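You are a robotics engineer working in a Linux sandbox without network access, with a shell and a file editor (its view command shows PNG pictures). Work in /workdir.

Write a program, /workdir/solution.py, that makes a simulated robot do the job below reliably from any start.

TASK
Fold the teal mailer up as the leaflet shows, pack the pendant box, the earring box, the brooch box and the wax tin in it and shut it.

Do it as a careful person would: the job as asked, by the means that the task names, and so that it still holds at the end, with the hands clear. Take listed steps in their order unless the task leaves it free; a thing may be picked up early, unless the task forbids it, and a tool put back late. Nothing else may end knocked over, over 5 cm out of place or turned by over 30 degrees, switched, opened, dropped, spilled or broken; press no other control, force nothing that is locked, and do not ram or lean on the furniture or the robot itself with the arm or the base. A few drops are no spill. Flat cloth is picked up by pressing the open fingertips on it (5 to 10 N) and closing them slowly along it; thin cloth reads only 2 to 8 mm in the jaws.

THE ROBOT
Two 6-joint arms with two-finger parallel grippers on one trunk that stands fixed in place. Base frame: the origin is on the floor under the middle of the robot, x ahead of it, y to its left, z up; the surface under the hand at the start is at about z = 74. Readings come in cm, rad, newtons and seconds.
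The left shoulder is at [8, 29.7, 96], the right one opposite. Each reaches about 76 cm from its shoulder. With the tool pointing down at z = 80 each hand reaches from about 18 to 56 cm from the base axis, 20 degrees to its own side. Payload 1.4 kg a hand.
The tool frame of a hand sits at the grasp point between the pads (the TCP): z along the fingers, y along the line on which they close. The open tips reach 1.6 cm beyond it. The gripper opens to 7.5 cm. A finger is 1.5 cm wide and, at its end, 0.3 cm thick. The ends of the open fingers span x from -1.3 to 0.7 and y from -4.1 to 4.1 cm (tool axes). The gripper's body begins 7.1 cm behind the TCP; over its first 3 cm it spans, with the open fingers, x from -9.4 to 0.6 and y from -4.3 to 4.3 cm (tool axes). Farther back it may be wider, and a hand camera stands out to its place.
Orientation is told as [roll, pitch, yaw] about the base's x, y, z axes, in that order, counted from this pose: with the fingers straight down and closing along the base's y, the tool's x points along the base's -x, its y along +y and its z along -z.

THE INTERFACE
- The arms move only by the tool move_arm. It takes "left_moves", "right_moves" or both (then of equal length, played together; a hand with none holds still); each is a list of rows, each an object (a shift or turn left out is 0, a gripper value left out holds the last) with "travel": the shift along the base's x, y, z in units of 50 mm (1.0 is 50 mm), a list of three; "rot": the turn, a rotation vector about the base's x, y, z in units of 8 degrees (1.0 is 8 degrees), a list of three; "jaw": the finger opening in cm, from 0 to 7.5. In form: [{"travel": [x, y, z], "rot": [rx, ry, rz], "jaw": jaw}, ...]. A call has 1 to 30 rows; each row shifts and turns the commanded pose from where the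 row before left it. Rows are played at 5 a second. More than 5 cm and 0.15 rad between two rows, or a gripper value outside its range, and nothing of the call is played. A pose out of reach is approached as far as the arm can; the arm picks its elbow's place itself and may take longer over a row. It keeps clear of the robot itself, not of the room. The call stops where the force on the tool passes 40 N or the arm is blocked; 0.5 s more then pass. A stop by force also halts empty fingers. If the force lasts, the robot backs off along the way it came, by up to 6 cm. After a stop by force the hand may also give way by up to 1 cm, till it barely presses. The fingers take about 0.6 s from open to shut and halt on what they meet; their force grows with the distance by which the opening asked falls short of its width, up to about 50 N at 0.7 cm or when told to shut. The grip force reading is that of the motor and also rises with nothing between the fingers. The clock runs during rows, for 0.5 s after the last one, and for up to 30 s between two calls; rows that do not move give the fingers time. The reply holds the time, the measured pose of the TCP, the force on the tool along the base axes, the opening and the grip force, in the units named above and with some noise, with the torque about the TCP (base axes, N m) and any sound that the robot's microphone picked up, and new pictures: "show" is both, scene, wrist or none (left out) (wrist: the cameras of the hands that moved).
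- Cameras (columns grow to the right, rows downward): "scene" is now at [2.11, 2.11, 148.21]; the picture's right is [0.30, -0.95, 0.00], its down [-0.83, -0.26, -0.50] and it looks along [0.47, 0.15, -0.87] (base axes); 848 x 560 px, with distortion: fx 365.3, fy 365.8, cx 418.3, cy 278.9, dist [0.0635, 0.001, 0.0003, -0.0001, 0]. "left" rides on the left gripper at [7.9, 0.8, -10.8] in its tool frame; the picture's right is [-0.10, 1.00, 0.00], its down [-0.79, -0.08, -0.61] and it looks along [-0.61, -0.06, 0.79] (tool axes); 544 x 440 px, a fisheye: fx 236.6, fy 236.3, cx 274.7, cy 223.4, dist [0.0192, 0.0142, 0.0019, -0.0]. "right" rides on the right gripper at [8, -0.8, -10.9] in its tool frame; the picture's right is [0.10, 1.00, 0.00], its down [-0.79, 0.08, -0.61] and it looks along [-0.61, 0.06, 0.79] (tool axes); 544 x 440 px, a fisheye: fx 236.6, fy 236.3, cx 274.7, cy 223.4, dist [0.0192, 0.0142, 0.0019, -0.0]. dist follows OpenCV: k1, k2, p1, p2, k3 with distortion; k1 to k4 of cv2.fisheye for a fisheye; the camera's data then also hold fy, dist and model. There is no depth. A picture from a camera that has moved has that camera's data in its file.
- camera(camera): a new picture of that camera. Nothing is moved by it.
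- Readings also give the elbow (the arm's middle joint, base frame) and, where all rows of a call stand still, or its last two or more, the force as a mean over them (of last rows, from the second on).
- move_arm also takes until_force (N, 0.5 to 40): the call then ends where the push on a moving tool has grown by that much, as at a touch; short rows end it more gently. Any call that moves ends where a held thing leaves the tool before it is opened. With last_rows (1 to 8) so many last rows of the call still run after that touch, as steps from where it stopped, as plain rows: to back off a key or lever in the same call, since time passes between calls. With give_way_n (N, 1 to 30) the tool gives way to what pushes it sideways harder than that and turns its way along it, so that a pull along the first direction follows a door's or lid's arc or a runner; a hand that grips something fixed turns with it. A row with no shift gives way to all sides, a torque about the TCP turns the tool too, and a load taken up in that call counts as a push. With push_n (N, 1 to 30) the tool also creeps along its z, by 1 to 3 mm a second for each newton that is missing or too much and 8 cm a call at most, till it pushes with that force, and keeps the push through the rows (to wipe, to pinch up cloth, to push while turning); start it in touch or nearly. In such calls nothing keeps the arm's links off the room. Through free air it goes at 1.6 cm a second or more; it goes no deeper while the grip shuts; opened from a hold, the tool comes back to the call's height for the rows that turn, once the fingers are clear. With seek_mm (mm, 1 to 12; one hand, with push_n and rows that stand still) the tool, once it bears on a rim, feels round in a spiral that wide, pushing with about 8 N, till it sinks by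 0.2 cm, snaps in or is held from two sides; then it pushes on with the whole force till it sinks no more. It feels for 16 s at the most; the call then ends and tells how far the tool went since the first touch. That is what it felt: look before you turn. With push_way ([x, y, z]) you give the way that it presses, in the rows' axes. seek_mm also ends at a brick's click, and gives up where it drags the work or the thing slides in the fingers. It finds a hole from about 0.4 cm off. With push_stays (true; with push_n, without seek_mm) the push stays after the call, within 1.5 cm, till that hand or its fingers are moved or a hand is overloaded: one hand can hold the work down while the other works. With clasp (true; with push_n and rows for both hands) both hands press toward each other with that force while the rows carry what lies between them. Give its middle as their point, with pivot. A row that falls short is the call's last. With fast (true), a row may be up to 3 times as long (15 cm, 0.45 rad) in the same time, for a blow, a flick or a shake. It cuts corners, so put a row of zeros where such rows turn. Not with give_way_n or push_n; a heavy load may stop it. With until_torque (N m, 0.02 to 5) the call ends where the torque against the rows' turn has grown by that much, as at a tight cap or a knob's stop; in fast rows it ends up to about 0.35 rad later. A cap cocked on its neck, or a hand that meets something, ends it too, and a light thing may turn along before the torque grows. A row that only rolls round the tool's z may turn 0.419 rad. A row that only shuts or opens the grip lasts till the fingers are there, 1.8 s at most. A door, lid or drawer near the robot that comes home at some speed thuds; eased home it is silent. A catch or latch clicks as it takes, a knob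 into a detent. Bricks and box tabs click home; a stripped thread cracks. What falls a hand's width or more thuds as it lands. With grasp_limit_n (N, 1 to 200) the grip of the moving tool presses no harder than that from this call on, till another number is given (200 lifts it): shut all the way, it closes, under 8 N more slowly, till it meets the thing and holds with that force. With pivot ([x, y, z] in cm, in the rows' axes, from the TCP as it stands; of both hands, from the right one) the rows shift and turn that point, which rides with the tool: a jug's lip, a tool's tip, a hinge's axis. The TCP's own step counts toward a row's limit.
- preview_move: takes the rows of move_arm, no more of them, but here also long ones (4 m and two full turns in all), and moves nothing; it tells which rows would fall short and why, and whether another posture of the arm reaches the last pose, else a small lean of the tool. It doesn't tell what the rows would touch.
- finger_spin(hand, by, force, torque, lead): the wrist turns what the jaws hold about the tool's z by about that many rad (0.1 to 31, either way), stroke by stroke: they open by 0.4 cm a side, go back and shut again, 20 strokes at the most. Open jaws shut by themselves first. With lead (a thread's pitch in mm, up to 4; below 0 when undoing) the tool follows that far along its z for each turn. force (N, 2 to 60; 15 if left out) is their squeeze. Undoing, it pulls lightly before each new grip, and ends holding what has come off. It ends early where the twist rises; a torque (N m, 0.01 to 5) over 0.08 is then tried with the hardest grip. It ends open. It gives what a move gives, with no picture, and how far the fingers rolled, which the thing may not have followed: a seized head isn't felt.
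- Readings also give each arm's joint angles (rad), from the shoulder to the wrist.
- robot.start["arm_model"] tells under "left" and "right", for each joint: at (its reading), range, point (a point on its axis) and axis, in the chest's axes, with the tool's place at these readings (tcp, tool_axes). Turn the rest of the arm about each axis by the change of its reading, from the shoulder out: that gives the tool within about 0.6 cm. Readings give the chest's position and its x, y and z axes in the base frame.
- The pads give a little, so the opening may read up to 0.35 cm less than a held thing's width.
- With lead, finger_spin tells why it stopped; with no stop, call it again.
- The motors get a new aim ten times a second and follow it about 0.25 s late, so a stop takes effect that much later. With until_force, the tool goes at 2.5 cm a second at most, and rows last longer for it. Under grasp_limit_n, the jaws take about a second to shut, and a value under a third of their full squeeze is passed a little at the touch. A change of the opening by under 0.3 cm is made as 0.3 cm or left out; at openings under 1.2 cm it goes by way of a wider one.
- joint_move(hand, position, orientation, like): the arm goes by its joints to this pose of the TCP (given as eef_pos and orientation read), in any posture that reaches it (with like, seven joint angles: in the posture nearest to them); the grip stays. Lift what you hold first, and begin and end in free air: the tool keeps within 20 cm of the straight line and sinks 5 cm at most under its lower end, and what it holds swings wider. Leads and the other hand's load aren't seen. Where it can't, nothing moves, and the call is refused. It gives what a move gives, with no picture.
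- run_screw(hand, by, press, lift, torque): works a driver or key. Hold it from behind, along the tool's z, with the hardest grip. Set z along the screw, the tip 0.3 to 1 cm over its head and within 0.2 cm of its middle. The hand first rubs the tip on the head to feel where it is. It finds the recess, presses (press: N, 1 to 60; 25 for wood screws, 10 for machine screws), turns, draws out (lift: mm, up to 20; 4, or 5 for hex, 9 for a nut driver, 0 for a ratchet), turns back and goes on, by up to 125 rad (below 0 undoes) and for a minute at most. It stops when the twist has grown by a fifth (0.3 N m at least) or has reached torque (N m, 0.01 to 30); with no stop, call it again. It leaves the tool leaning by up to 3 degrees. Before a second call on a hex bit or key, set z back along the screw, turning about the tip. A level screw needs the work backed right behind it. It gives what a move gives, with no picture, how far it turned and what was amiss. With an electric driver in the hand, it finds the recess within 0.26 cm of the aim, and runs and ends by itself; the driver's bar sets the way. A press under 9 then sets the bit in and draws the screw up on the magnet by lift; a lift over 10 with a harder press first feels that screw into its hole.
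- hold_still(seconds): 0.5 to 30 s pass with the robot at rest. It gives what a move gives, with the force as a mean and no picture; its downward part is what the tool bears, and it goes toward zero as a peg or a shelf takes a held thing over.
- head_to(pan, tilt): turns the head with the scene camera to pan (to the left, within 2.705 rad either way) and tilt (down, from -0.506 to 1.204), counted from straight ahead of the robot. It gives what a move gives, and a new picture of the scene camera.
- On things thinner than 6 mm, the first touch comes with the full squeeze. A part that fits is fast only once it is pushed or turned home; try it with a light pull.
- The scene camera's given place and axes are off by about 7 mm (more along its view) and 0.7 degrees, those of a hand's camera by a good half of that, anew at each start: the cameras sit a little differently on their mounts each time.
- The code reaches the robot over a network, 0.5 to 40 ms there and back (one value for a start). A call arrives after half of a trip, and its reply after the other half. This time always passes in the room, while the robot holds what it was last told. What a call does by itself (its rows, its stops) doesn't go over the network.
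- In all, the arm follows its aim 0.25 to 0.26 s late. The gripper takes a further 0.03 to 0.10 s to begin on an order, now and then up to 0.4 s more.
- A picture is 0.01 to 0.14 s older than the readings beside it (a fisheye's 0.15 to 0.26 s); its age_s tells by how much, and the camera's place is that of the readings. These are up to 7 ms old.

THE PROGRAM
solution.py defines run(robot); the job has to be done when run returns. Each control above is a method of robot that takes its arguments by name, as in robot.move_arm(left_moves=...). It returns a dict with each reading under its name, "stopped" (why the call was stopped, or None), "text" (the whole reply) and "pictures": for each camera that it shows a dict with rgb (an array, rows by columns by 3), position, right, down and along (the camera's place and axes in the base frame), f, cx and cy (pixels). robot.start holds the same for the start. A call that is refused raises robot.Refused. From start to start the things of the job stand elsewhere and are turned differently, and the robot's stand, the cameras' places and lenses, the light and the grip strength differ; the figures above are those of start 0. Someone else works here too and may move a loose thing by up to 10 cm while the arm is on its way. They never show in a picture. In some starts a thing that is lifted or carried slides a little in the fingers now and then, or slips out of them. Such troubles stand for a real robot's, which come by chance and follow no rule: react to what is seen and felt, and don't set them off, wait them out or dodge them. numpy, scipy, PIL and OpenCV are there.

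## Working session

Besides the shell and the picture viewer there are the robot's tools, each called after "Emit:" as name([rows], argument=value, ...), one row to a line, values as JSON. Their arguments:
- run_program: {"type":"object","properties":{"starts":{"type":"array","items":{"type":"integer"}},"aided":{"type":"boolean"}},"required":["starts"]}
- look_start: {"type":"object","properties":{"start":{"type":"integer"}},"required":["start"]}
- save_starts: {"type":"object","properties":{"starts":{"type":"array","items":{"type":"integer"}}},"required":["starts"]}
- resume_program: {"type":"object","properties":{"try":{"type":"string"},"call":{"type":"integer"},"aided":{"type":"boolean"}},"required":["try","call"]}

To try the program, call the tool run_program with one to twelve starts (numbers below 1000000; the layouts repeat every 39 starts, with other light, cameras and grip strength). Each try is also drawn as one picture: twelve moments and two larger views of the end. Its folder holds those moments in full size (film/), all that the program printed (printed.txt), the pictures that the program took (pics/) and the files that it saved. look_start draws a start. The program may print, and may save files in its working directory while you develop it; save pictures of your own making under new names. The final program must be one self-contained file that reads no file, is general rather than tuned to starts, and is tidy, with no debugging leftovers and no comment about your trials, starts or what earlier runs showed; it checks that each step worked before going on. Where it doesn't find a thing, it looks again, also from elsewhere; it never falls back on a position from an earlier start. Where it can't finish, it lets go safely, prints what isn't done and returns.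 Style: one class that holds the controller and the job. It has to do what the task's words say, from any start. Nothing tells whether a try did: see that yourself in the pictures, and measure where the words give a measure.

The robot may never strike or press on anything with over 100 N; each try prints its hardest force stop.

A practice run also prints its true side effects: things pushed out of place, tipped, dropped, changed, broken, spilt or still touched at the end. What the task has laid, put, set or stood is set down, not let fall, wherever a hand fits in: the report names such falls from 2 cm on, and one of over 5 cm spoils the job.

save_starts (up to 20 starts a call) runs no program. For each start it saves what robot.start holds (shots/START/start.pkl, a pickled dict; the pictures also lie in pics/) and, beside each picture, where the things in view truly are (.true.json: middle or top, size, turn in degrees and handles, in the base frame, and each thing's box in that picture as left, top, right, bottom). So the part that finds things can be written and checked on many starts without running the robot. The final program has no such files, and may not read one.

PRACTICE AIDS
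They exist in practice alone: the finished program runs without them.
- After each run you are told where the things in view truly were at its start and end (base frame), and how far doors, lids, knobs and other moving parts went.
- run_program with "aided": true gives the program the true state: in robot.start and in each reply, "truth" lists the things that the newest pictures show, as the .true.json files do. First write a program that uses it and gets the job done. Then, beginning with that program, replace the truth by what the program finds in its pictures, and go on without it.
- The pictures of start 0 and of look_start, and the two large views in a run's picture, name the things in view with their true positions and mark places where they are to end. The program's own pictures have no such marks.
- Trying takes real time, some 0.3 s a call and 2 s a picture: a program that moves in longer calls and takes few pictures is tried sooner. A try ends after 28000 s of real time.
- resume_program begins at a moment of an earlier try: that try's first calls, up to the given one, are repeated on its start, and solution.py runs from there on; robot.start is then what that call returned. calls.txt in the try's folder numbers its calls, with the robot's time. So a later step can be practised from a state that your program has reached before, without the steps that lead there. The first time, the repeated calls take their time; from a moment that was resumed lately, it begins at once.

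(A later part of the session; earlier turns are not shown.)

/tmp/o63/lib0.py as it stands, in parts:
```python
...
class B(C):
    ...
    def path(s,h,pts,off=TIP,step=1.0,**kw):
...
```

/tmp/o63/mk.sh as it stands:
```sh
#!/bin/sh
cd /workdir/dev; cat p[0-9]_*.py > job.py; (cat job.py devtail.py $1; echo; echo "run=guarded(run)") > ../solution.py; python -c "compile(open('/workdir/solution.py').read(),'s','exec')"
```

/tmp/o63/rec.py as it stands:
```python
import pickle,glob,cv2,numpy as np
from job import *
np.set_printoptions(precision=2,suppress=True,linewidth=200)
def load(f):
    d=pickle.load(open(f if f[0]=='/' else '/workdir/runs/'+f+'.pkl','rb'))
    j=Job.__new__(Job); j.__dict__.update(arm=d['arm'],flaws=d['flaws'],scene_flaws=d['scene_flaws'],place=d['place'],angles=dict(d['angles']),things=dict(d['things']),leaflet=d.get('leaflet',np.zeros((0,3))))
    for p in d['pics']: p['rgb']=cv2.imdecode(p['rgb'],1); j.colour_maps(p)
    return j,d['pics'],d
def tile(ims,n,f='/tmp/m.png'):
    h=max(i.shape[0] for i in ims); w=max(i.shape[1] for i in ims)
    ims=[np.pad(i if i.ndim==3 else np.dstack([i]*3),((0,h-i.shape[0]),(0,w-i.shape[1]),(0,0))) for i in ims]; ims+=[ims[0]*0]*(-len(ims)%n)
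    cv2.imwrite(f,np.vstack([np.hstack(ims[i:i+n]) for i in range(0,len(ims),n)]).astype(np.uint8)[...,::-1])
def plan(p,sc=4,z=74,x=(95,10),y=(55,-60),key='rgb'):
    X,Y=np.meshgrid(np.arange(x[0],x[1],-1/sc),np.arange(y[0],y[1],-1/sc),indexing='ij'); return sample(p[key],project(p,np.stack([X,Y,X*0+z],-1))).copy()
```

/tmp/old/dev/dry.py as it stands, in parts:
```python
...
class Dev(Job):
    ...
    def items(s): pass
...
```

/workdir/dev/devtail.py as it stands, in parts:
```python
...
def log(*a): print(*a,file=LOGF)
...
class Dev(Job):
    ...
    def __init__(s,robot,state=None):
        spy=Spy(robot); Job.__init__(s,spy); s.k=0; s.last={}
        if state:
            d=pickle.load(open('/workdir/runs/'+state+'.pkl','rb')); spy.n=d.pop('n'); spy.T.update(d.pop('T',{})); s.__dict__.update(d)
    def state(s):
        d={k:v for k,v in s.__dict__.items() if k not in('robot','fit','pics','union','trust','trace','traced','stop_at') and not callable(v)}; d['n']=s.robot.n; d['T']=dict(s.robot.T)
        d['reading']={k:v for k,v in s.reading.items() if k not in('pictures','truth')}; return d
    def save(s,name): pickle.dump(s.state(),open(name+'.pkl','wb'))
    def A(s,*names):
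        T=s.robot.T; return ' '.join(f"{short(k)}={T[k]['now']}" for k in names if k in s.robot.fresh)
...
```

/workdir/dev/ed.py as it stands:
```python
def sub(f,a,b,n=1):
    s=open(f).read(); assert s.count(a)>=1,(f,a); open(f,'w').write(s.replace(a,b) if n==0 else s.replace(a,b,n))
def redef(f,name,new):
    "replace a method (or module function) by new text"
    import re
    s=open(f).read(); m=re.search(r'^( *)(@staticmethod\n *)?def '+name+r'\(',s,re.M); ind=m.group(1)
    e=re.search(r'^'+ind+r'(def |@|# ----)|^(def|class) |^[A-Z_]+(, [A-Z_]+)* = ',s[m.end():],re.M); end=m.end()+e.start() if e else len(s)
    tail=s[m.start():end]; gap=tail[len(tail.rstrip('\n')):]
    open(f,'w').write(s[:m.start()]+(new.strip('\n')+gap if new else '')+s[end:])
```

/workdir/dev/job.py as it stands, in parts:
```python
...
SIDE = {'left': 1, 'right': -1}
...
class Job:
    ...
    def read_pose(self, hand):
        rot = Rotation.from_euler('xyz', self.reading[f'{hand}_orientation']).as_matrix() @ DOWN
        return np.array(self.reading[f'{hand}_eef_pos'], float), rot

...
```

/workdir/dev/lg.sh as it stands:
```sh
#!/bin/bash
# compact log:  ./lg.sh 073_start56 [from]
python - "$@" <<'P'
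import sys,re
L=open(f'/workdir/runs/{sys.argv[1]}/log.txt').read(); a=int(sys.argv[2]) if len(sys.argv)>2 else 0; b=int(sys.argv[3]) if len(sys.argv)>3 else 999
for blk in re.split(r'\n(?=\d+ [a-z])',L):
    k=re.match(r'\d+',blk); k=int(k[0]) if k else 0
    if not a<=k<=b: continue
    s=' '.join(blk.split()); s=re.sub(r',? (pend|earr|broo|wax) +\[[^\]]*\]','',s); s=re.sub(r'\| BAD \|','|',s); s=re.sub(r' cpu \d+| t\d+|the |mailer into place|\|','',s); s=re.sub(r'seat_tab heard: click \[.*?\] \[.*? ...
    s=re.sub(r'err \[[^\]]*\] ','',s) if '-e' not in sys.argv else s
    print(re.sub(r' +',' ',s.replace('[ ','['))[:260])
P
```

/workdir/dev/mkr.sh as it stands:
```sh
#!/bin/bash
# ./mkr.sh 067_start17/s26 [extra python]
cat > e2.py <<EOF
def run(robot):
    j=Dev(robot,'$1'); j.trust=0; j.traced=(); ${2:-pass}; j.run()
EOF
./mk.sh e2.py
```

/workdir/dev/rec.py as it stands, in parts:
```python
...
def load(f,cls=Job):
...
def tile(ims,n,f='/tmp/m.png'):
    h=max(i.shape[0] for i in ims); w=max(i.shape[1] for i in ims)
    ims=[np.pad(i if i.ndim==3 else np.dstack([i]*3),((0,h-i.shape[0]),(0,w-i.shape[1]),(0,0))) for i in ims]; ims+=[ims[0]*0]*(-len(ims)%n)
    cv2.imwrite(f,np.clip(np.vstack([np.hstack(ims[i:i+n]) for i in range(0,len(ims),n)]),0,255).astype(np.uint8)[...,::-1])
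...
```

Emit:
run_program(starts=[56,43,49], aided=true)

```text
start 56: the program ran to its end; ended at 993 s after 435 calls; force stops 0; side effects: mailer front is still touched; mailer right inner is still touched; picture: runs/073_start56/film.png
truly, at the start (base frame, cm): teal mailer middle [28.9, 11.1, 74.1], turned -119.0 degrees; pendant box middle [22.5, 32.2, 74.9], turned 115.0 degrees; teal mailer inside top [29.2, 10.9, 74.3], turned -119.0 degrees; earring box middle [42.9, -29.2, 74.9], turned -37.0 degrees; brooch box middle [32.9, -21.6, 74.9], turned 106.0 degrees; wax tin middle [29.9, 33.5, 74.8], turned -177.0 degrees; teal mailer left inner wall middle [37.2, 26.4, 74.1], turned to -0.0 degrees (shut 90.0, open 0.0); teal mailer left wall top middle [35.8, 23.9, 74.1], turned to -0.0 degrees (shut 90.0, open 0.0); teal mailer left outer wall middle [34.4, 21.2, 74.1], turned to -0.0 degrees (shut 90.0, open 0.0); teal mailer left front ear middle [27.3, 24.2, 74.1], turned to -0.0 degrees (shut 90.0, open 0.0); teal mailer right wall top middle [22.0, -1.6, 74.1], turned to -0.0 degrees (shut 90.0, open 0.0); teal mailer right back ear middle [30.5, -1.9, 74.1], turned to 0.0 degrees (shut 90.0, open 0.0); teal mailer right inner wall middle [20.6, -4.1, 74.1], turned to -0.0 degrees (shut 90.0, open 0.0); teal mailer right outer wall middle [23.4, 1.0, 74.1], turned to -0.0 degrees (shut 90.0, open 0.0); teal mailer left back ear middle [40.7, 16.9, 74.1], turned to 0.0 degrees (shut 90.0, open 0.0); teal mailer right lid wing middle [37.9, -4.7, 74.1], turned to 0.0 degrees (shut 90.0, open 0.0)
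truly, at the end (base frame, cm): teal mailer middle [22.4, -25.4, 81.1], turned -76.0 degrees; pendant box middle [48.3, 29.2, 74.9], turned -117.0 degrees; teal mailer inside top [22.8, -25.3, 81.0], turned -76.0 degrees; earring box middle [44.7, -32.1, 74.9], turned -92.0 degrees; brooch box middle [34.7, -31.8, 74.9], turned 89.0 degrees; wax tin middle [40.8, 33.6, 74.8], turned 172.0 degrees; teal mailer right inner wall middle [28.1, -34.6, 92.7], turned to 1.3 degrees (shut 90.0, open 0.0); teal mailer right wall top middle [26.7, -34.5, 90.2], turned to 15.3 degrees (shut 90.0, open 0.0); teal mailer right outer wall middle [25.4, -33.7, 87.7], turned to 39.4 degrees (shut 90.0, open 0.0); teal mailer right front ear middle [22.7, -31.2, 88.7], turned to 82.8 degrees (shut 90.0, open 0.0); teal mailer right lid wing middle [32.5, -27.8, 91.1], turned to 43.0 degrees (shut 90.0, open 0.0); teal mailer right back ear middle [28.0, -31.6, 85.8], turned to 82.6 degrees (shut 90.0, open 0.0); teal mailer front wall middle [18.9, -23.7, 85.5], turned to 88.2 degrees (shut 90.0, open 0.0); teal mailer lid middle [31.7, -20.2, 85.9], turned to -0.5 degrees (shut 90.0, open 0.0); teal mailer back wall middle [28.1, -24.3, 80.5], turned to 88.1 degrees (shut 90.0, open 0.0); teal mailer tuck flap middle [35.1, -16.4, 91.0], turned to -0.8 degrees (shut 90.0, open 0.0)
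truly, parts that move: teal mailer left inner wall turns from 90 (shut) to 0 (open) degrees: -0 at the start, -0 to 111.8 on the way, 95.7 at the end; teal mailer left wall top turns from 90 (shut) to 0 (open) degrees: -0 at the start, -0.1 to 98.3 on the way, 83.5 at the end; teal mailer left outer wall turns from 90 (shut) to 0 (open) degrees: -0 at the start, -0 to 90.5 on the way, 89.4 at the end; teal mailer left front ear turns from 90 (shut) to 0 (open) degrees: -0 at the start, -12.3 to 137.8 on the way, 89.4 at the end; teal mailer right wall top turns from 90 (shut) to 0 (open) degrees: -0 at the start, -13.6 to 92.2 on the way, 15.3 at the end; teal mailer right back ear turns from 90 (shut) to 0 (open) degrees: 0 at the start, -1.2 to 133.9 on the way, 82.6 at the end; teal mailer right inner wall turns from 90 (shut) to 0 (open) degrees: -0 at the start, -5.9 to 7.5 on the way, 1.3 at the end; teal mailer right outer wall turns from 90 (shut) to 0 (open) degrees: -0 at the start, -0 to 90.3 on the way, 39.4 at the end
Not done: roll the right wall in, and all that follows it (the mailer cannot be made out).

start 43: the program ran to its end; ended at 1151 s after 522 calls; force stops 0; side effects: none; picture: runs/073_start43/film.png
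truly, at the start (base frame, cm): teal mailer middle [49.4, -5.5, 74.1], turned -91.0 degrees; pendant box middle [57.4, 17.2, 74.9], turned -144.0 degrees; teal mailer inside top [49.8, -5.5, 74.3], turned -91.0 degrees; earring box middle [68.7, -24.7, 74.9], turned 102.0 degrees; brooch box middle [45.2, -30.4, 74.9], turned -18.0 degrees; wax tin middle [72.1, 9.7, 74.8], turned -78.0 degrees; teal mailer right front ear middle [41.6, -16.1, 74.1], turned to -0.0 degrees (shut 90.0, open 0.0); teal mailer front wall middle [41.6, -5.4, 74.1], turned to 0.0 degrees (shut 90.0, open 0.0); teal mailer right outer wall middle [49.2, -17.0, 74.1], turned to -0.0 degrees (shut 90.0, open 0.0); teal mailer right wall top middle [49.2, -20.0, 74.1], turned to -0.0 degrees (shut 90.0, open 0.0); teal mailer right inner wall middle [49.1, -22.9, 74.1], turned to -0.0 degrees (shut 90.0, open 0.0); teal mailer right back ear middle [56.9, -16.4, 74.1], turned to 0.0 degrees (shut 90.0, open 0.0); teal mailer left front ear middle [41.9, 5.3, 74.1], turned to -0.0 degrees (shut 90.0, open 0.0); teal mailer back wall middle [57.2, -5.7, 74.1], turned to -0.0 degrees (shut 90.0, open 0.0); teal mailer left outer wall middle [49.6, 6.0, 74.1], turned to -0.0 degrees (shut 90.0, open 0.0); teal mailer right lid wing middle [64.8, -15.4, 74.1], turned to 0.0 degrees (shut 90.0, open 0.0)
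truly, at the end (base frame, cm): teal mailer right wall top middle [42.5, -8.7, 79.4], turned to 92.4 degrees (shut 90.0, open 0.0); teal mailer left wall top middle [42.2, 8.3, 79.5], turned to 90.2 degrees (shut 90.0, open 0.0); teal mailer right outer wall middle [42.5, -9.0, 76.8], turned to 89.5 degrees (shut 90.0, open 0.0); teal mailer left outer wall middle [42.2, 8.7, 76.8], turned to 89.5 degrees (shut 90.0, open 0.0); teal mailer right inner wall middle [42.4, -8.3, 76.9], turned to 86.8 degrees (shut 90.0, open 0.0); teal mailer left inner wall middle [42.2, 8.0, 76.9], turned to 89.0 degrees (shut 90.0, open 0.0); teal mailer right lid wing middle [42.5, -7.9, 77.3], turned to 88.8 degrees (shut 90.0, open 0.0); teal mailer front wall middle [37.1, -0.3, 76.8], turned to 89.0 degrees (shut 90.0, open 0.0); teal mailer lid middle [42.3, -0.2, 79.2], turned to 91.2 degrees (shut 90.0, open 0.0); teal mailer back wall middle [47.4, -0.1, 76.8], turned to 91.4 degrees (shut 90.0, open 0.0)
truly, parts that move: teal mailer right front ear turns from 90 (shut) to 0 (open) degrees: -0 at the start, -4.2 to 137.9 on the way, 89.4 at the end; teal mailer front wall turns from 90 (shut) to 0 (open) degrees: 0 at the start, 0 to 136.6 on the way, 89 at the end; teal mailer right outer wall turns from 90 (shut) to 0 (open) degrees: -0 at the start, -0 to 90.5 on the way, 89.5 at the end; teal mailer right wall top turns from 90 (shut) to 0 (open) degrees: -0 at the start, -0 to 99 on the way, 92.4 at the end; teal mailer right inner wall turns from 90 (shut) to 0 (open) degrees: -0 at the start, -0 to 111.3 on the way, 86.8 at the end; teal mailer right back ear turns from 90 (shut) to 0 (open) degrees: 0 at the start, -7.2 to 137.3 on the way, 89.4 at the end; teal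 mailer left front ear turns from 90 (shut) to 0 (open) degrees: -0 at the start, -4.2 to 135.5 on the way, 89.4 at the end; teal mailer back wall turns from 90 (shut) to 0 (open) degrees: -0 at the start, -0.1 to 91.5 on the way, 91.4 at the end
While trying to lay the things ready: the earring box is not where it was.
The mailer is folded, packed and shut.

start 49: the program ran to its end; ended at 930 s after 389 calls; force stops 0; side effects: none; picture: runs/073_start49/film.png
truly, at the start (base frame, cm): teal mailer middle [33.6, 9.9, 74.1], turned 158.0 degrees; pendant box middle [53.7, 29.0, 74.9], turned -126.0 degrees; teal mailer inside top [33.4, 9.5, 74.3], turned 158.0 degrees; earring box middle [46.3, -23.9, 74.9], turned 99.0 degrees; brooch box middle [48.8, -12.9, 74.9], turned 111.0 degrees; wax tin middle [44.8, 27.0, 74.8], turned 160.0 degrees; teal mailer left lid wing middle [36.7, -8.1, 74.1], turned to 0.0 degrees (shut 90.0, open 0.0); teal mailer lid middle [27.8, -4.4, 74.1], turned to -0.0 degrees (shut 90.0, open 0.0); teal mailer tuck flap middle [25.1, -11.2, 74.1], turned to -0.0 degrees (shut 90.0, open 0.0); teal mailer left back ear middle [40.7, -1.2, 74.1], turned to 0.0 degrees (shut 90.0, open 0.0); teal mailer back wall middle [30.7, 2.6, 74.1], turned to -0.0 degrees (shut 90.0, open 0.0); teal mailer right lid wing middle [18.9, -0.9, 74.1], turned to 0.0 degrees (shut 90.0, open 0.0); teal mailer right front ear middle [26.5, 21.0, 74.1], turned to -0.0 degrees (shut 90.0, open 0.0); teal mailer right outer wall middle [22.9, 14.2, 74.1], turned to -0.0 degrees (shut 90.0, open 0.0); teal mailer front wall middle [36.5, 17.1, 74.1], turned to 0.0 degrees (shut 90.0, open 0.0); teal mailer right wall top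 middle [20.1, 15.3, 74.1], turned to -0.0 degrees (shut 90.0, open 0.0)
truly, at the end (base frame, cm): teal mailer middle [24.9, 25.9, 78.9], turned -92.0 degrees; pendant box middle [53.7, 29.0, 74.9], turned -126.0 degrees; earring box middle [48.8, -31.2, 74.9], turned 89.0 degrees; brooch box middle [38.8, -31.1, 74.9], turned 89.0 degrees; wax tin middle [37.3, 36.7, 74.8], turned 159.0 degrees; teal mailer left front ear middle [26.5, 34.8, 83.1], turned to 79.3 degrees (shut 90.0, open 0.0); teal mailer front wall middle [25.1, 25.9, 85.0], turned to 80.7 degrees (shut 90.0, open 0.0); teal mailer left inner wall middle [30.3, 35.1, 81.0], turned to 65.4 degrees (shut 90.0, open 0.0); teal mailer left wall top middle [29.6, 37.7, 80.6], turned to 49.8 degrees (shut 90.0, open 0.0); teal mailer left outer wall middle [27.3, 36.3, 79.7], turned to 52.1 degrees (shut 90.0, open 0.0); teal mailer left back ear middle [29.3, 34.7, 76.8], turned to 77.9 degrees (shut 90.0, open 0.0); teal mailer left lid wing middle [37.5, 35.0, 76.2], turned to 1.4 degrees (shut 90.0, open 0.0); teal mailer right front ear middle [25.8, 16.8, 83.2], turned to 75.8 degrees (shut 90.0, open 0.0); teal mailer back wall middle [29.5, 25.7, 74.7], turned to 78.8 degrees (shut 90.0, open 0.0); teal mailer lid middle [37.0, 25.4, 76.2], turned to -1.1 degrees (shut 90.0, open 0.0); teal mailer tuck flap middle [44.1, 25.1, 77.5], turned to -0.5 degrees (shut 90.0, open 0.0)
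truly, parts that move: teal mailer left lid wing turns from 90 (shut) to 0 (open) degrees: 0 at the start, 0 to 1.4 on the way, 1.4 at the end; teal mailer lid turns from 90 (shut) to 0 (open) degrees: -0 at the start, -1.1 to 13.7 on the way, -1.1 at the end; teal mailer tuck flap turns from 90 (shut) to 0 (open) degrees: -0 at the start, -0.7 to 0.3 on the way, -0.5 at the end; teal mailer left back ear turns from 90 (shut) to 0 (open) degrees: 0 at the start, -6.7 to 134.2 on the way, 77.9 at the end; teal mailer back wall turns from 90 (shut) to 0 (open) degrees: -0 at the start, -0.1 to 83.1 on the way, 78.8 at the end; teal mailer right lid wing turns from 90 (shut) to 0 (open) degrees: 0 at the start, 0 to 35.3 on the way, 14.8 at the end; teal mailer right front ear turns from 90 (shut) to 0 (open) degrees: -0 at the start, -5.5 to 133 on the way, 75.8 at the end; teal mailer right outer wall turns from 90 (shut) to 0 (open) degrees: -0 at the start, -0 to 2.5 on the way, 0.1 at the end
Not done: find the things, and all that follows it (the mailer cannot be made out).
```

```bash
cd /workdir/dev; ./lg.sh 073_start56 8; echo; ./lg.sh 073_start49 12; echo; ./lg.sh 073_start43 22
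```

```text
8 prise up a wing [151] P[31. 0.5 -5.8] Rwing=12? fit 0.010
9 lift lid [165] P[30.8 0.4 -7.2] back=40? Rwing=15 fit 0.012
10 push #3 [172] P[31.1 1.2 -6.3] fit 0.014
11 push #4 [179] P[32.1 1. -12.4] back=37? fit 0.014
12 push #5 [186] P[33.3 -0.2 -12.5] fit 0.019
13 push #6 [193] P[35. -0.7 -0.8] fit 0.020
14 raise back wall [208] P[34.9 -0.7 -1.2] back=78? lid=5? fit 0.013
15 push #7 [215] P[38.7 2. 9.3] back=74? fit 0.016
16 push #8 [222] P[42.3 0.3 1.3] fit 0.027
17 raise front wall [240] P[42.7 0.3 -0.2] front=81? back=67? BAD Lwing 6/0 fit 0.036
18 fold left back ear in [254] P[42.7 0.3 -0.3] LbackE=78? BAD Lwing 6/0 fit 0.039
19 fold left front ear in [268] P[42.7 0.4 -0.2] front=78? LfrontE=80 fit 0.038
20 fold right back ear in [282] P[42.7 0.3 -0.3] back=71? lid=2? RbackE=78? fit 0.039
21 fold right front ear in [296] P[42.7 0.3 -0.2] RfrontE=80 fit 0.038
22 lift left wall [312] P[42.7 0.1 -0.8] Louter=48 BAD Linner 7/1 fit 0.032
23 crease left wall [331] P[42.8 0.1 -0.7] Louter=35 Ltop=52 BAD Ltop 44/52, Linner 9/1 fit 0.030
24 roll left wall in [350] click [356] P[42.2 0.8 0.4] front=88? back=88? LfrontE=89 LbackE=92? Louter=90 Ltop=82 Linner=97 BAD Ltop 90/82, Linner 90/97 fit 0.035
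25 press left tab home [364] P[42.2 0.8 0.6] Ltop=94 Linner=85 fit 0.035
26 lift right wall [380] P[42.4 1.4 2.1] RfrontE=85 RbackE=83 Router=43 Rtop=3 Rwing=26 BAD Linner 90/85 fit 0.024
27 crease right wall [399] P[42.3 1.4 2.4] RfrontE=82 Router=35 Rtop=52 fit 0.026
28 roll right wall in [409] seat_tab stopped in row 10 (right hand): held thing left tool; commanded pose is now measured one [0.0, -0.2, 0.4] [-1.3, -0.5, -0.3]

12 prise up a wing [180] P[30. -0.1 -0.4] Rwing=12? fit 0.013
13 lift lid [194] P[29.9 -0.1 -0.4] back=40? Rwing=16 fit 0.019
14 push #7 [201] P[31.9 -0.3 11.5] fit 0.023
15 push #8 [208] P[34.4 -0.1 -2.2] back=38? fit 0.024
16 raise back wall [223] P[34.2 -0.2 -2.7] back=78? fit 0.022
17 push #9 [230] P[41.1 -0. 0.7] back=72? lid=3? fit 0.030
18 raise front wall [248] P[41.4 -0.2 -0.8] front=79? back=67? fit 0.037
19 fold left back ear in [262] P[41.4 -0.2 -0.8] LbackE=78? BAD Rwing 21/15 fit 0.043
20 fold left front ear in [276] P[41.4 -0.2 -0.8] front=75? LfrontE=78 fit 0.043
21 fold right back ear in [290] P[41.4 -0.1 -0.8] back=72? lid=0? RbackE=78? fit 0.042
22 fold right front ear in [304] P[41.4 -0.1 -0.8] RfrontE=77 fit 0.042
23 lift left wall [320] P[41.6 -0.1 -0.9] Louter=48 BAD Linner 8/1 fit 0.044
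24 crease left wall [339] P[41.6 -0. -0.9] Louter=35 Ltop=51 BAD Ltop 41/51, Linner 11/1 fit 0.046
25 roll left wall in [368] P[35. 28.3 2.1] front=81 back=81 LfrontE=90 LbackE=90 Louter=90 Ltop=66 Linner=114 BAD front 70/81, tuck 34/-0, LfrontE 17/90, RfrontE 11/76, LbackE 10/90, RbackE 31/77, Louter 72/90, Router 68/1, Ltop 24/66, Linner 0/114, Lwing 16/0
26 find things [369] travel heard: thud [1.7, -1.7, 1.0] [0.7, -0.8, -0.2]

22 draw [365] P[41.7 0. -0. ] fit 0.013
23 roll right wall in [382] click [388] P[41.1 -0.8 -0.5] RfrontE=89 RbackE=89 Router=90 Ltop=91 Rtop=84 Linner=88 Rinner=95 BAD Rtop 90/84, Rinner 90/95 fit 0.013
24 press right tab home [396] P[41.1 -0.8 -0.6] Rtop=95 Rinner=85 fit 0.012
25 pack pendant box wrist pendant box was [47.7 30.9 89.7] got [47.4 30.9 90.3] true [47.8 30.7 -89.7] [412] P[41.1 -0.9 -0.6] fit 0.015
26 pack earring box wrist earring box was [48.2 -30.8 89.8] got [48. -30.8 91.4] true [48. -30.8 90.3] [428] P[41.1 -0.9 -0.3] fit 0.015
27 pack brooch box wrist brooch box was [38. -30.7 90.5] got [37.9 -30.7 91. ] true [37.9 -30.7 -89.7] [444] P[41.1 -0.9 -0.3] fit 0.014
28 pack wax tin wrist wax tin was [38. 30.8 -30.1] got [37.9 30.8 -32.1] true [38. 30.7 -115.7] [460] P[41.1 -0.9 -0.3] fit 0.014
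29 fold left wing in [474] P[41.1 -0.7 0.2] Lwing=89 fit 0.015
30 fold right wing in [488] P[41.4 0. 1.4] Rwing=82 fit 0.019
31 bend tuck flap [500] P[41.9 0.1 1.2] front=90 back=92? tuck=44 fit 0.022
32 shut lid [522] P[41.9 0.2 1.3] lid=91 tuck=88 Rwing=89 BAD Rwing 83/89 fit 0.035
```

```bash
cd /workdir/dev; cat > /tmp/b.py <<'E'
import sys; sys.path.insert(0,'/workdir/dev')
from rec import *
ims=[]
for f in ('073_start56/rec27','073_start56/rec28','073_start49/rec24','073_start49/rec25'):
    d=pickle.load(open(f'/workdir/runs/{f}.pkl','rb')); P=[cv2.imdecode(p['rgb'],1) for p in d['pics']]
    ims+=[P[0][100:540,130:730],P[2 if '56' in f else 1]]
    print(f,d['true_place'],{k:round(v) for k,v in d['true_angles'].items()},d['flaws']['right'].round(1),d['flaws']['left'].round(1))
tile(ims,4)
E
python /tmp/b.py; sed -n 400,425p ../runs/073_start56/calls.txt | tr '\n' ';'
```

```text
073_start56/rec27 [41.62  1.02  2.64] {'right front ear': 82, 'right back ear': 81, 'left outer': 90, 'right outer': 35, 'left top': 92, 'right top': 52, 'left inner': 87, 'right inner': 1, 'left wing': 0, 'right wing': 26} [ 1.7  0.6 -0.3 -3.8 -0.2 -2.8 -0.4  0.1  0.3  0.6  0.3 -0.3 -0.  -0.2 -0.3] [-1.7 -0.5  1.   0.6  1.7 -1.5  0.2 -0.2  0.   0.1 -0.3 -0.3 -0.5 -0.3 -0.1]
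073_start56/rec28 [ 22.32 -24.48  13.36] {'front': 88, 'back': 88, 'lid': 0, 'tuck': -1, 'right front ear': 83, 'right back ear': 83, 'right outer': 39, 'right top': 15, 'right inner': 1, 'right wing': 43} [ 1.7  0.6 -0.3 -3.8 -0.2 -2.8 -0.4  0.1  0.3  0.6  0.3 -0.3 -0.  -0.2 -0.3] [-1.7 -0.5  1.   0.6  1.7 -1.5  0.2 -0.2  0.   0.1 -0.3 -0.3 -0.5 -0.3 -0.1]
073_start49/rec24 [41.19 -0.16 -0.74] {'left front ear': 78, 'right front ear': 77, 'left outer': 35, 'right outer': 1, 'left top': 51, 'right top': 1, 'left inner': 1, 'right inner': 1, 'left wing': 0, 'right wing': 15} [ 0.7  0.2  0.1  1.3  1.7 -1.9 -0.1  0.3 -0.1  0.3 -0.  -0.2  0.1 -0.  -0. ] [-1.   0.3  0.2  3.8  0.8  2.   0.2 -0.2 -0.3 -0.2 -0.1 -0.1 -0.1 -0.3  0.1]
073_start49/rec25 [24.29 25.74 -4.52] {'front': 81, 'back': 81, 'lid': 0, 'tuck': 0, 'left front ear': 90, 'right front ear': 76, 'left back ear': 90, 'right back ear': 77, 'left outer': 90, 'right outer': 1, 'left top': 66, 'left inner': 114, 'left wing': 0, 'right wing': 15} [ 0.7  0.2  0.1  1.3  1.7 -1.9 -0.1  0.3 -0.1  0.3 -0.  -0.2  0.1 -0.  -0. ] [-1.   0.3  0.2  3.8  0.8  2.   0.2 -0.2 -0.3 -0.2 -0.1 -0.1 -0.1 -0.3  0.1]
400 917.6 s move_arm;401 920.9 s move_arm;402 924.6 s move_arm;403 925.8 s move_arm;404 928.3 s move_arm;405 929.6 s move_arm;406 931.2 s move_arm;407 935.7 s move_arm;408 938.0 s move_arm;409 940.8 s move_arm;410 942.3 s move_arm;411 944.5 s move_arm;412 946.0 s move_arm;413 949.5 s move_arm;414 950.6 s move_arm;415 951.5 s move_arm;416 952.5 s move_arm;417 953.4 s move_arm;418 955.1 s move_arm;419 958.8 s move_arm;420 959.8 s hold_still;421 959.8 s camera;422 959.9 s camera;423 959.9 s camera;424 973.4 s hold_still;425 973.4 s camera;
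```

View /tmp/m.png

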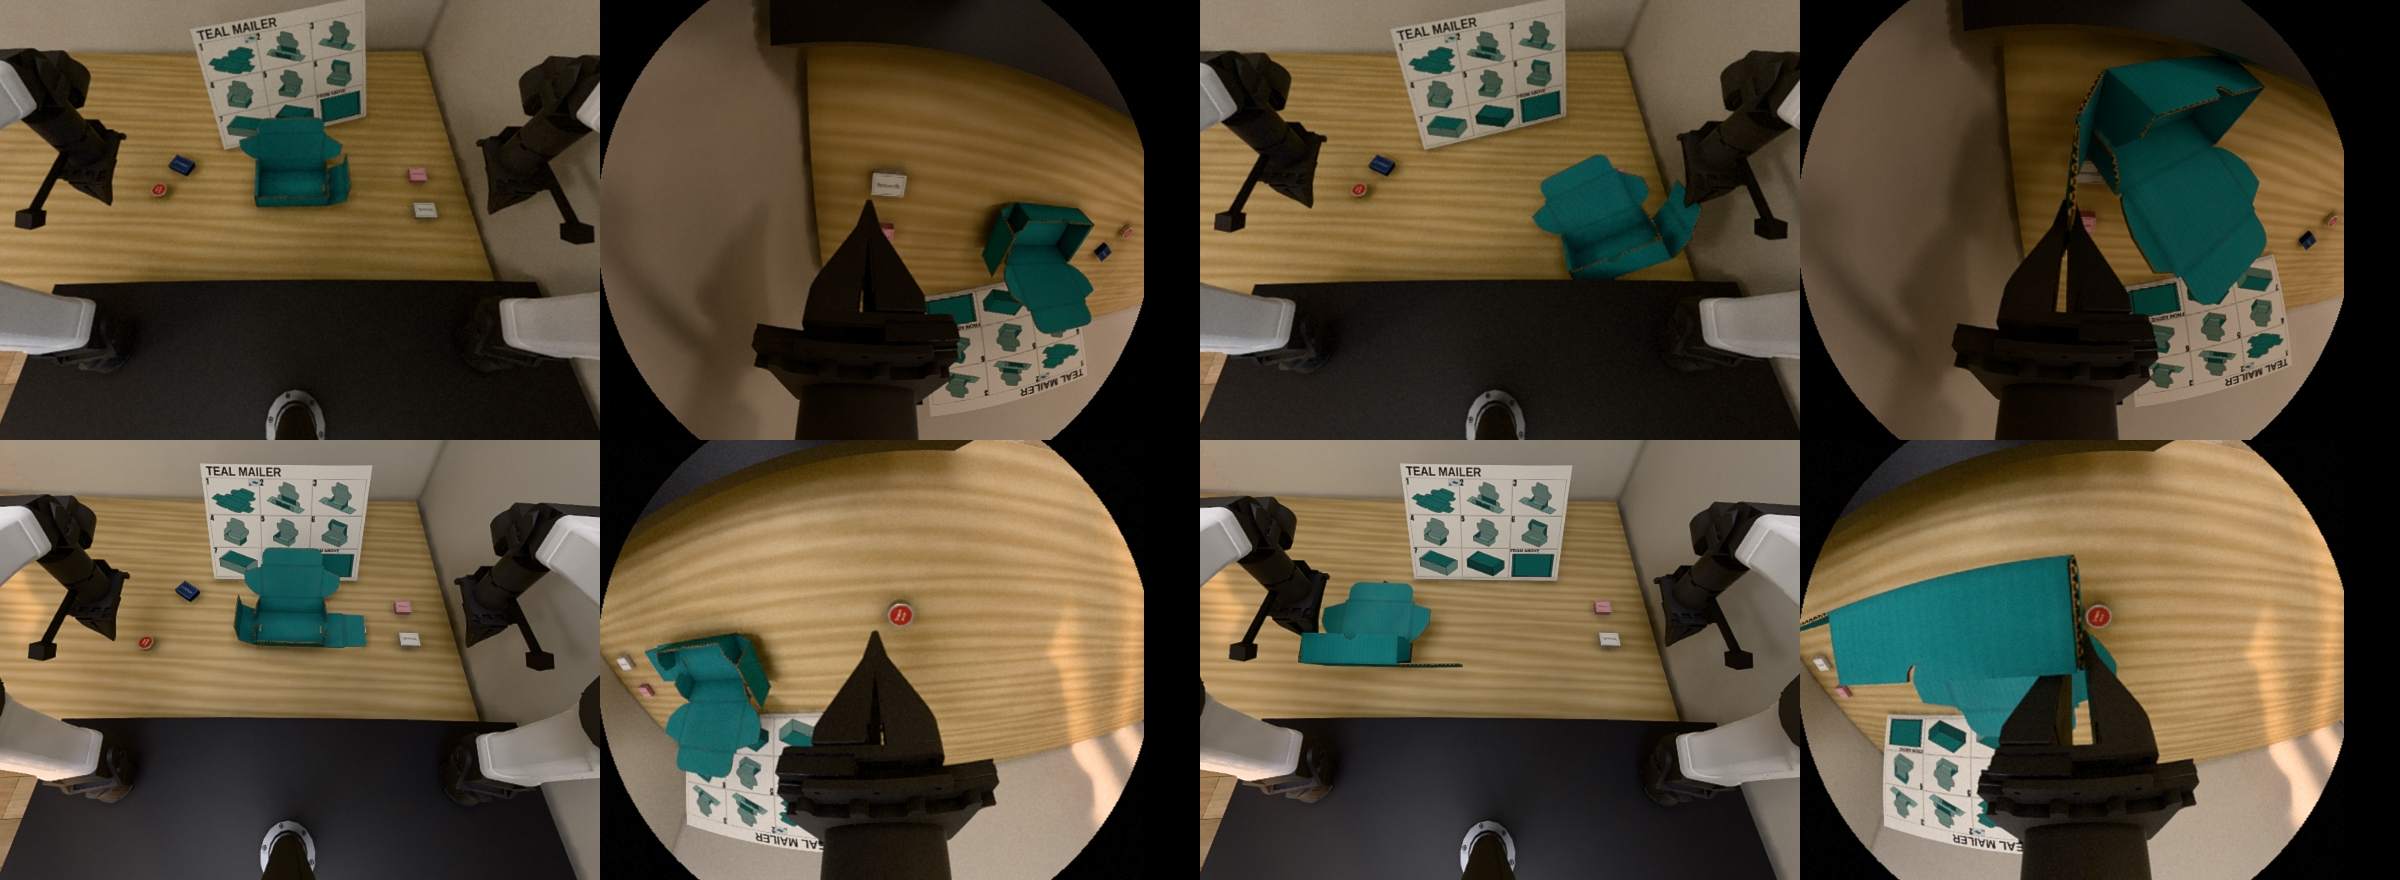

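```bash
cd /workdir/dev; python - <<'E'
from ed import *
sub('devtail.py',"s.__dict__.update(d)\n","""s.__dict__.update(d)
            for h in SIDE:
                was=s.read_pose(h); keep=s.reading; s.reading=robot.start; now=s.read_pose(h); s.reading=keep
                if np.linalg.norm(now[0]-was[0])>.3: log('aim shifted',h,(now[0]-was[0]).round(1)); s.aim[h]=(s.aim[h][0]+now[0]-was[0],now[1]@was[1].T@s.aim[h][1])
            s.reading=robot.start
""")
E
./mkr.sh 073_start49/s24 "j.traced=('roll',); j.stop_at='press'; j.look(); j.attempt('roll',lambda:j.roll_side('left')); return"
```

```text
(no output)
```

Emit:
resume_program(try="073_start49", call=339, aided=true)

```text
start 49: the program ran to its end; ended at 851 s after 44 calls; force stops 0; side effects: none; picture: runs/074_start49/film.png
truly, at the start (base frame, cm): teal mailer middle [33.6, 9.9, 74.1], turned 158.0 degrees; pendant box middle [53.7, 29.0, 74.9], turned -126.0 degrees; teal mailer inside top [33.4, 9.5, 74.3], turned 158.0 degrees; earring box middle [46.3, -23.9, 74.9], turned 99.0 degrees; brooch box middle [48.8, -12.9, 74.9], turned 111.0 degrees; wax tin middle [44.8, 27.0, 74.8], turned 160.0 degrees; teal mailer left lid wing middle [36.7, -8.1, 74.1], turned to 0.0 degrees (shut 90.0, open 0.0); teal mailer lid middle [27.8, -4.4, 74.1], turned to -0.0 degrees (shut 90.0, open 0.0); teal mailer tuck flap middle [25.1, -11.2, 74.1], turned to -0.0 degrees (shut 90.0, open 0.0); teal mailer left back ear middle [40.7, -1.2, 74.1], turned to 0.0 degrees (shut 90.0, open 0.0); teal mailer back wall middle [30.7, 2.6, 74.1], turned to -0.0 degrees (shut 90.0, open 0.0); teal mailer right lid wing middle [18.9, -0.9, 74.1], turned to 0.0 degrees (shut 90.0,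 open 0.0); teal mailer right front ear middle [26.5, 21.0, 74.1], turned to -0.0 degrees (shut 90.0, open 0.0); teal mailer right outer wall middle [22.9, 14.2, 74.1], turned to -0.0 degrees (shut 90.0, open 0.0); teal mailer front wall middle [36.5, 17.1, 74.1], turned to 0.0 degrees (shut 90.0, open 0.0); teal mailer right wall top middle [20.1, 15.3, 74.1], turned to -0.0 degrees (shut 90.0, open 0.0)
truly, at the end (base frame, cm): teal mailer middle [42.4, -0.1, 74.1], turned -92.0 degrees; pendant box middle [53.7, 29.0, 74.9], turned -126.0 degrees; teal mailer inside top [42.8, -0.1, 74.3], turned -92.0 degrees; earring box middle [48.8, -31.2, 74.9], turned 89.0 degrees; brooch box middle [38.8, -31.1, 74.9], turned 89.0 degrees; wax tin middle [37.4, 36.7, 74.8], turned 159.0 degrees; teal mailer right inner wall middle [41.9, -17.5, 74.3], turned to 0.6 degrees (shut 90.0, open 0.0); teal mailer right wall top middle [42.0, -14.6, 74.2], turned to 0.9 degrees (shut 90.0, open 0.0); teal mailer right lid wing middle [47.1, -9.8, 84.5], turned to 15.1 degrees (shut 90.0, open 0.0); teal mailer right front ear middle [39.1, -9.0, 76.7], turned to 77.1 degrees (shut 90.0, open 0.0); teal mailer left wall top middle [42.7, 8.4, 79.5], turned to 80.1 degrees (shut 90.0, open 0.0); teal mailer right outer wall middle [42.0, -11.6, 74.2], turned to 0.7 degrees (shut 90.0, open 0.0); teal mailer left lid wing middle [48.2, 9.3, 84.5], turned to 0.0 degrees (shut 90.0, open 0.0); teal mailer left outer wall middle [42.7, 8.7, 76.8], turned to 89.5 degrees (shut 90.0, open 0.0); teal mailer left inner wall middle [42.6, 8.0, 77.0], turned to 99.0 degrees (shut 90.0, open 0.0); teal mailer right back ear middle [45.2, -9.2, 76.7], turned to 77.5 degrees (shut 90.0, open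 0.0)
truly, parts that move: teal mailer left lid wing turns from 90 (shut) to 0 (open) degrees: 0 at the start, 0 to 0 on the way, 0 at the end; teal mailer lid turns from 90 (shut) to 0 (open) degrees: -0 at the start, -0.2 to 13.7 on the way, -0.2 at the end; teal mailer tuck flap turns from 90 (shut) to 0 (open) degrees: -0 at the start, -0.7 to 0.3 on the way, -0.5 at the end; teal mailer left back ear turns from 90 (shut) to 0 (open) degrees: 0 at the start, -6.7 to 134.2 on the way, 89.4 at the end; teal mailer back wall turns from 90 (shut) to 0 (open) degrees: -0 at the start, -0.1 to 88 on the way, 88 at the end; teal mailer right lid wing turns from 90 (shut) to 0 (open) degrees: 0 at the start, 0 to 35.3 on the way, 15.1 at the end; teal mailer right front ear turns from 90 (shut) to 0 (open) degrees: -0 at the start, -5.5 to 133 on the way, 77.1 at the end; teal mailer right outer wall turns from 90 (shut) to 0 (open) degrees: -0 at the start, -0 to 2.5 on the way, 0.7 at the end
```

```bash
cd /workdir/dev; cut -c1-190 ../runs/074_start49/log.txt
```

```text
   [343] t800 P[41.6 -0.1 -0.9] err [ 0.4  0.1 -0.1] |  | BAD Ltop 41/51, Linner 11/1, earr [0.6 0.1 0.6] | fit 0.046 cpu 5
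25 roll
    [345] t808.8 travel r [0.  7.6 6.9] g5.0/0 F[ 0. -0.  1.] front=74.3 back=72.5 RfrontE=77.0 RbackE=78.2 Rwing=15.2 42.4 -0.3 -1.0
    [347] t811.0 bear r [-0.3  7.6  5.2] g5.0/0 F[-1. -1.  6.] back=75.1
    [349] t812.2 bear r [-0.4  7.7  4.9] g4.9/0 F[-0. -2. 15.] 
    [351] t816.0 travel l [-0.5 14.5  5.1] g7.5/0 F[-2. -0.  2.] LfrontE=78.3 LbackE=77.8 Louter=34.4 Ltop=50.8
    [353] t817.2 roll_side l [-0.6 11.4  4.9] g7.5/0 F[-1.  1.  2.] 
    [355] t819.8 roll_side l [-0.5  7.8  7.9] g7.5/1 F[-1.  2. -0.] LfrontE=87.0 LbackE=87.2 Louter=82.9
    [357] t821.2 roll_side l [-0.6  8.2  7. ] g5.5/0 F[-0.  1.  2.] Louter=84.6
    [359] t822.8 roll_side l [-0.5  7.1  6.2] g5.2/0 F[-0.  1.  0.] Louter=86.5 Ltop=65.5 Linner=4.5
    [361] t825.4 roll_side r [-0.5  7.9  4. ] g2.0/0 F[ 1. -2. 16.] LfrontE=89.2 LbackE=89.2 RbackE=74.8
    [363] t830.6 roll_side l [-0.9  7.1  0.9] g4.0/1 F[1. 0. 3.] Louter=90.0 Ltop=98.5 Linner=47.0
    [365] t833.0 roll_side l [-0.8  8.6  1. ] g0.9/33 F[-2.  2. -0.] Ltop=72.0 Linner=108.2
    [367] t835.6 seat_tab l [-0.7  8.6  4.3] g1.4/0 F[ 1.  0. -1.] Ltop=70.4 Linner=106.2
    [369] t837.6 seat_tab l [-0.7  8.6  4.4] g0.9/8 F[-0.  2.  0.] RfrontE=75.2 Linner=108.4
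    [371] t839.0 let_go r [-0.2  7.4  4.9] g3.0/0 F[-1.  0. -2.] RfrontE=77.1 RbackE=77.5
    [373] t843.2 travel r [-13.   34.1  19.4] g0.0/45 F[2. 0. 0.] front=84.3 back=84.2
  [374] seat_tab heard: click [-1.4, 0.3, 7.0] [1.1, -0.4, -0.3]
    [375] t844.4 seat_tab l [-1.1  8.8  3.9] g0.9/9 F[-1.  0.  7.] front=86.2 back=86.4 Ltop=80.6 Linner=99.8 42.2 0.0 -2.0
  [376] let_go left hand out of reach, approached as far as the arm can: row 1 (row 1: the arm can't take that pose from this posture; short by 0.0 cm and 0.07 rad) [0.1, 0.5, 0.5] [0.9, -0.
    [377] t845.8 let_go l [-0.9  8.7  4.1] g3.0/0 F[0. 0. 0.] front=88.0 back=88.0
    [379] t849.6 travel l [-15.5  34.7  18.3] g0.0/40 F[-1. -1.  0.] 
   [383] t851 P[41.6  0.1 -1.3] err [ 0.4  0.  -0.3] | front=87? back=87? LfrontE=89 LbackE=90? Louter=90 Ltop=80 Linner=99 | BAD Ltop 96/80, Linner 91/99, earr [ 0.6  0.1 -0.1] | fit 0.042 
```

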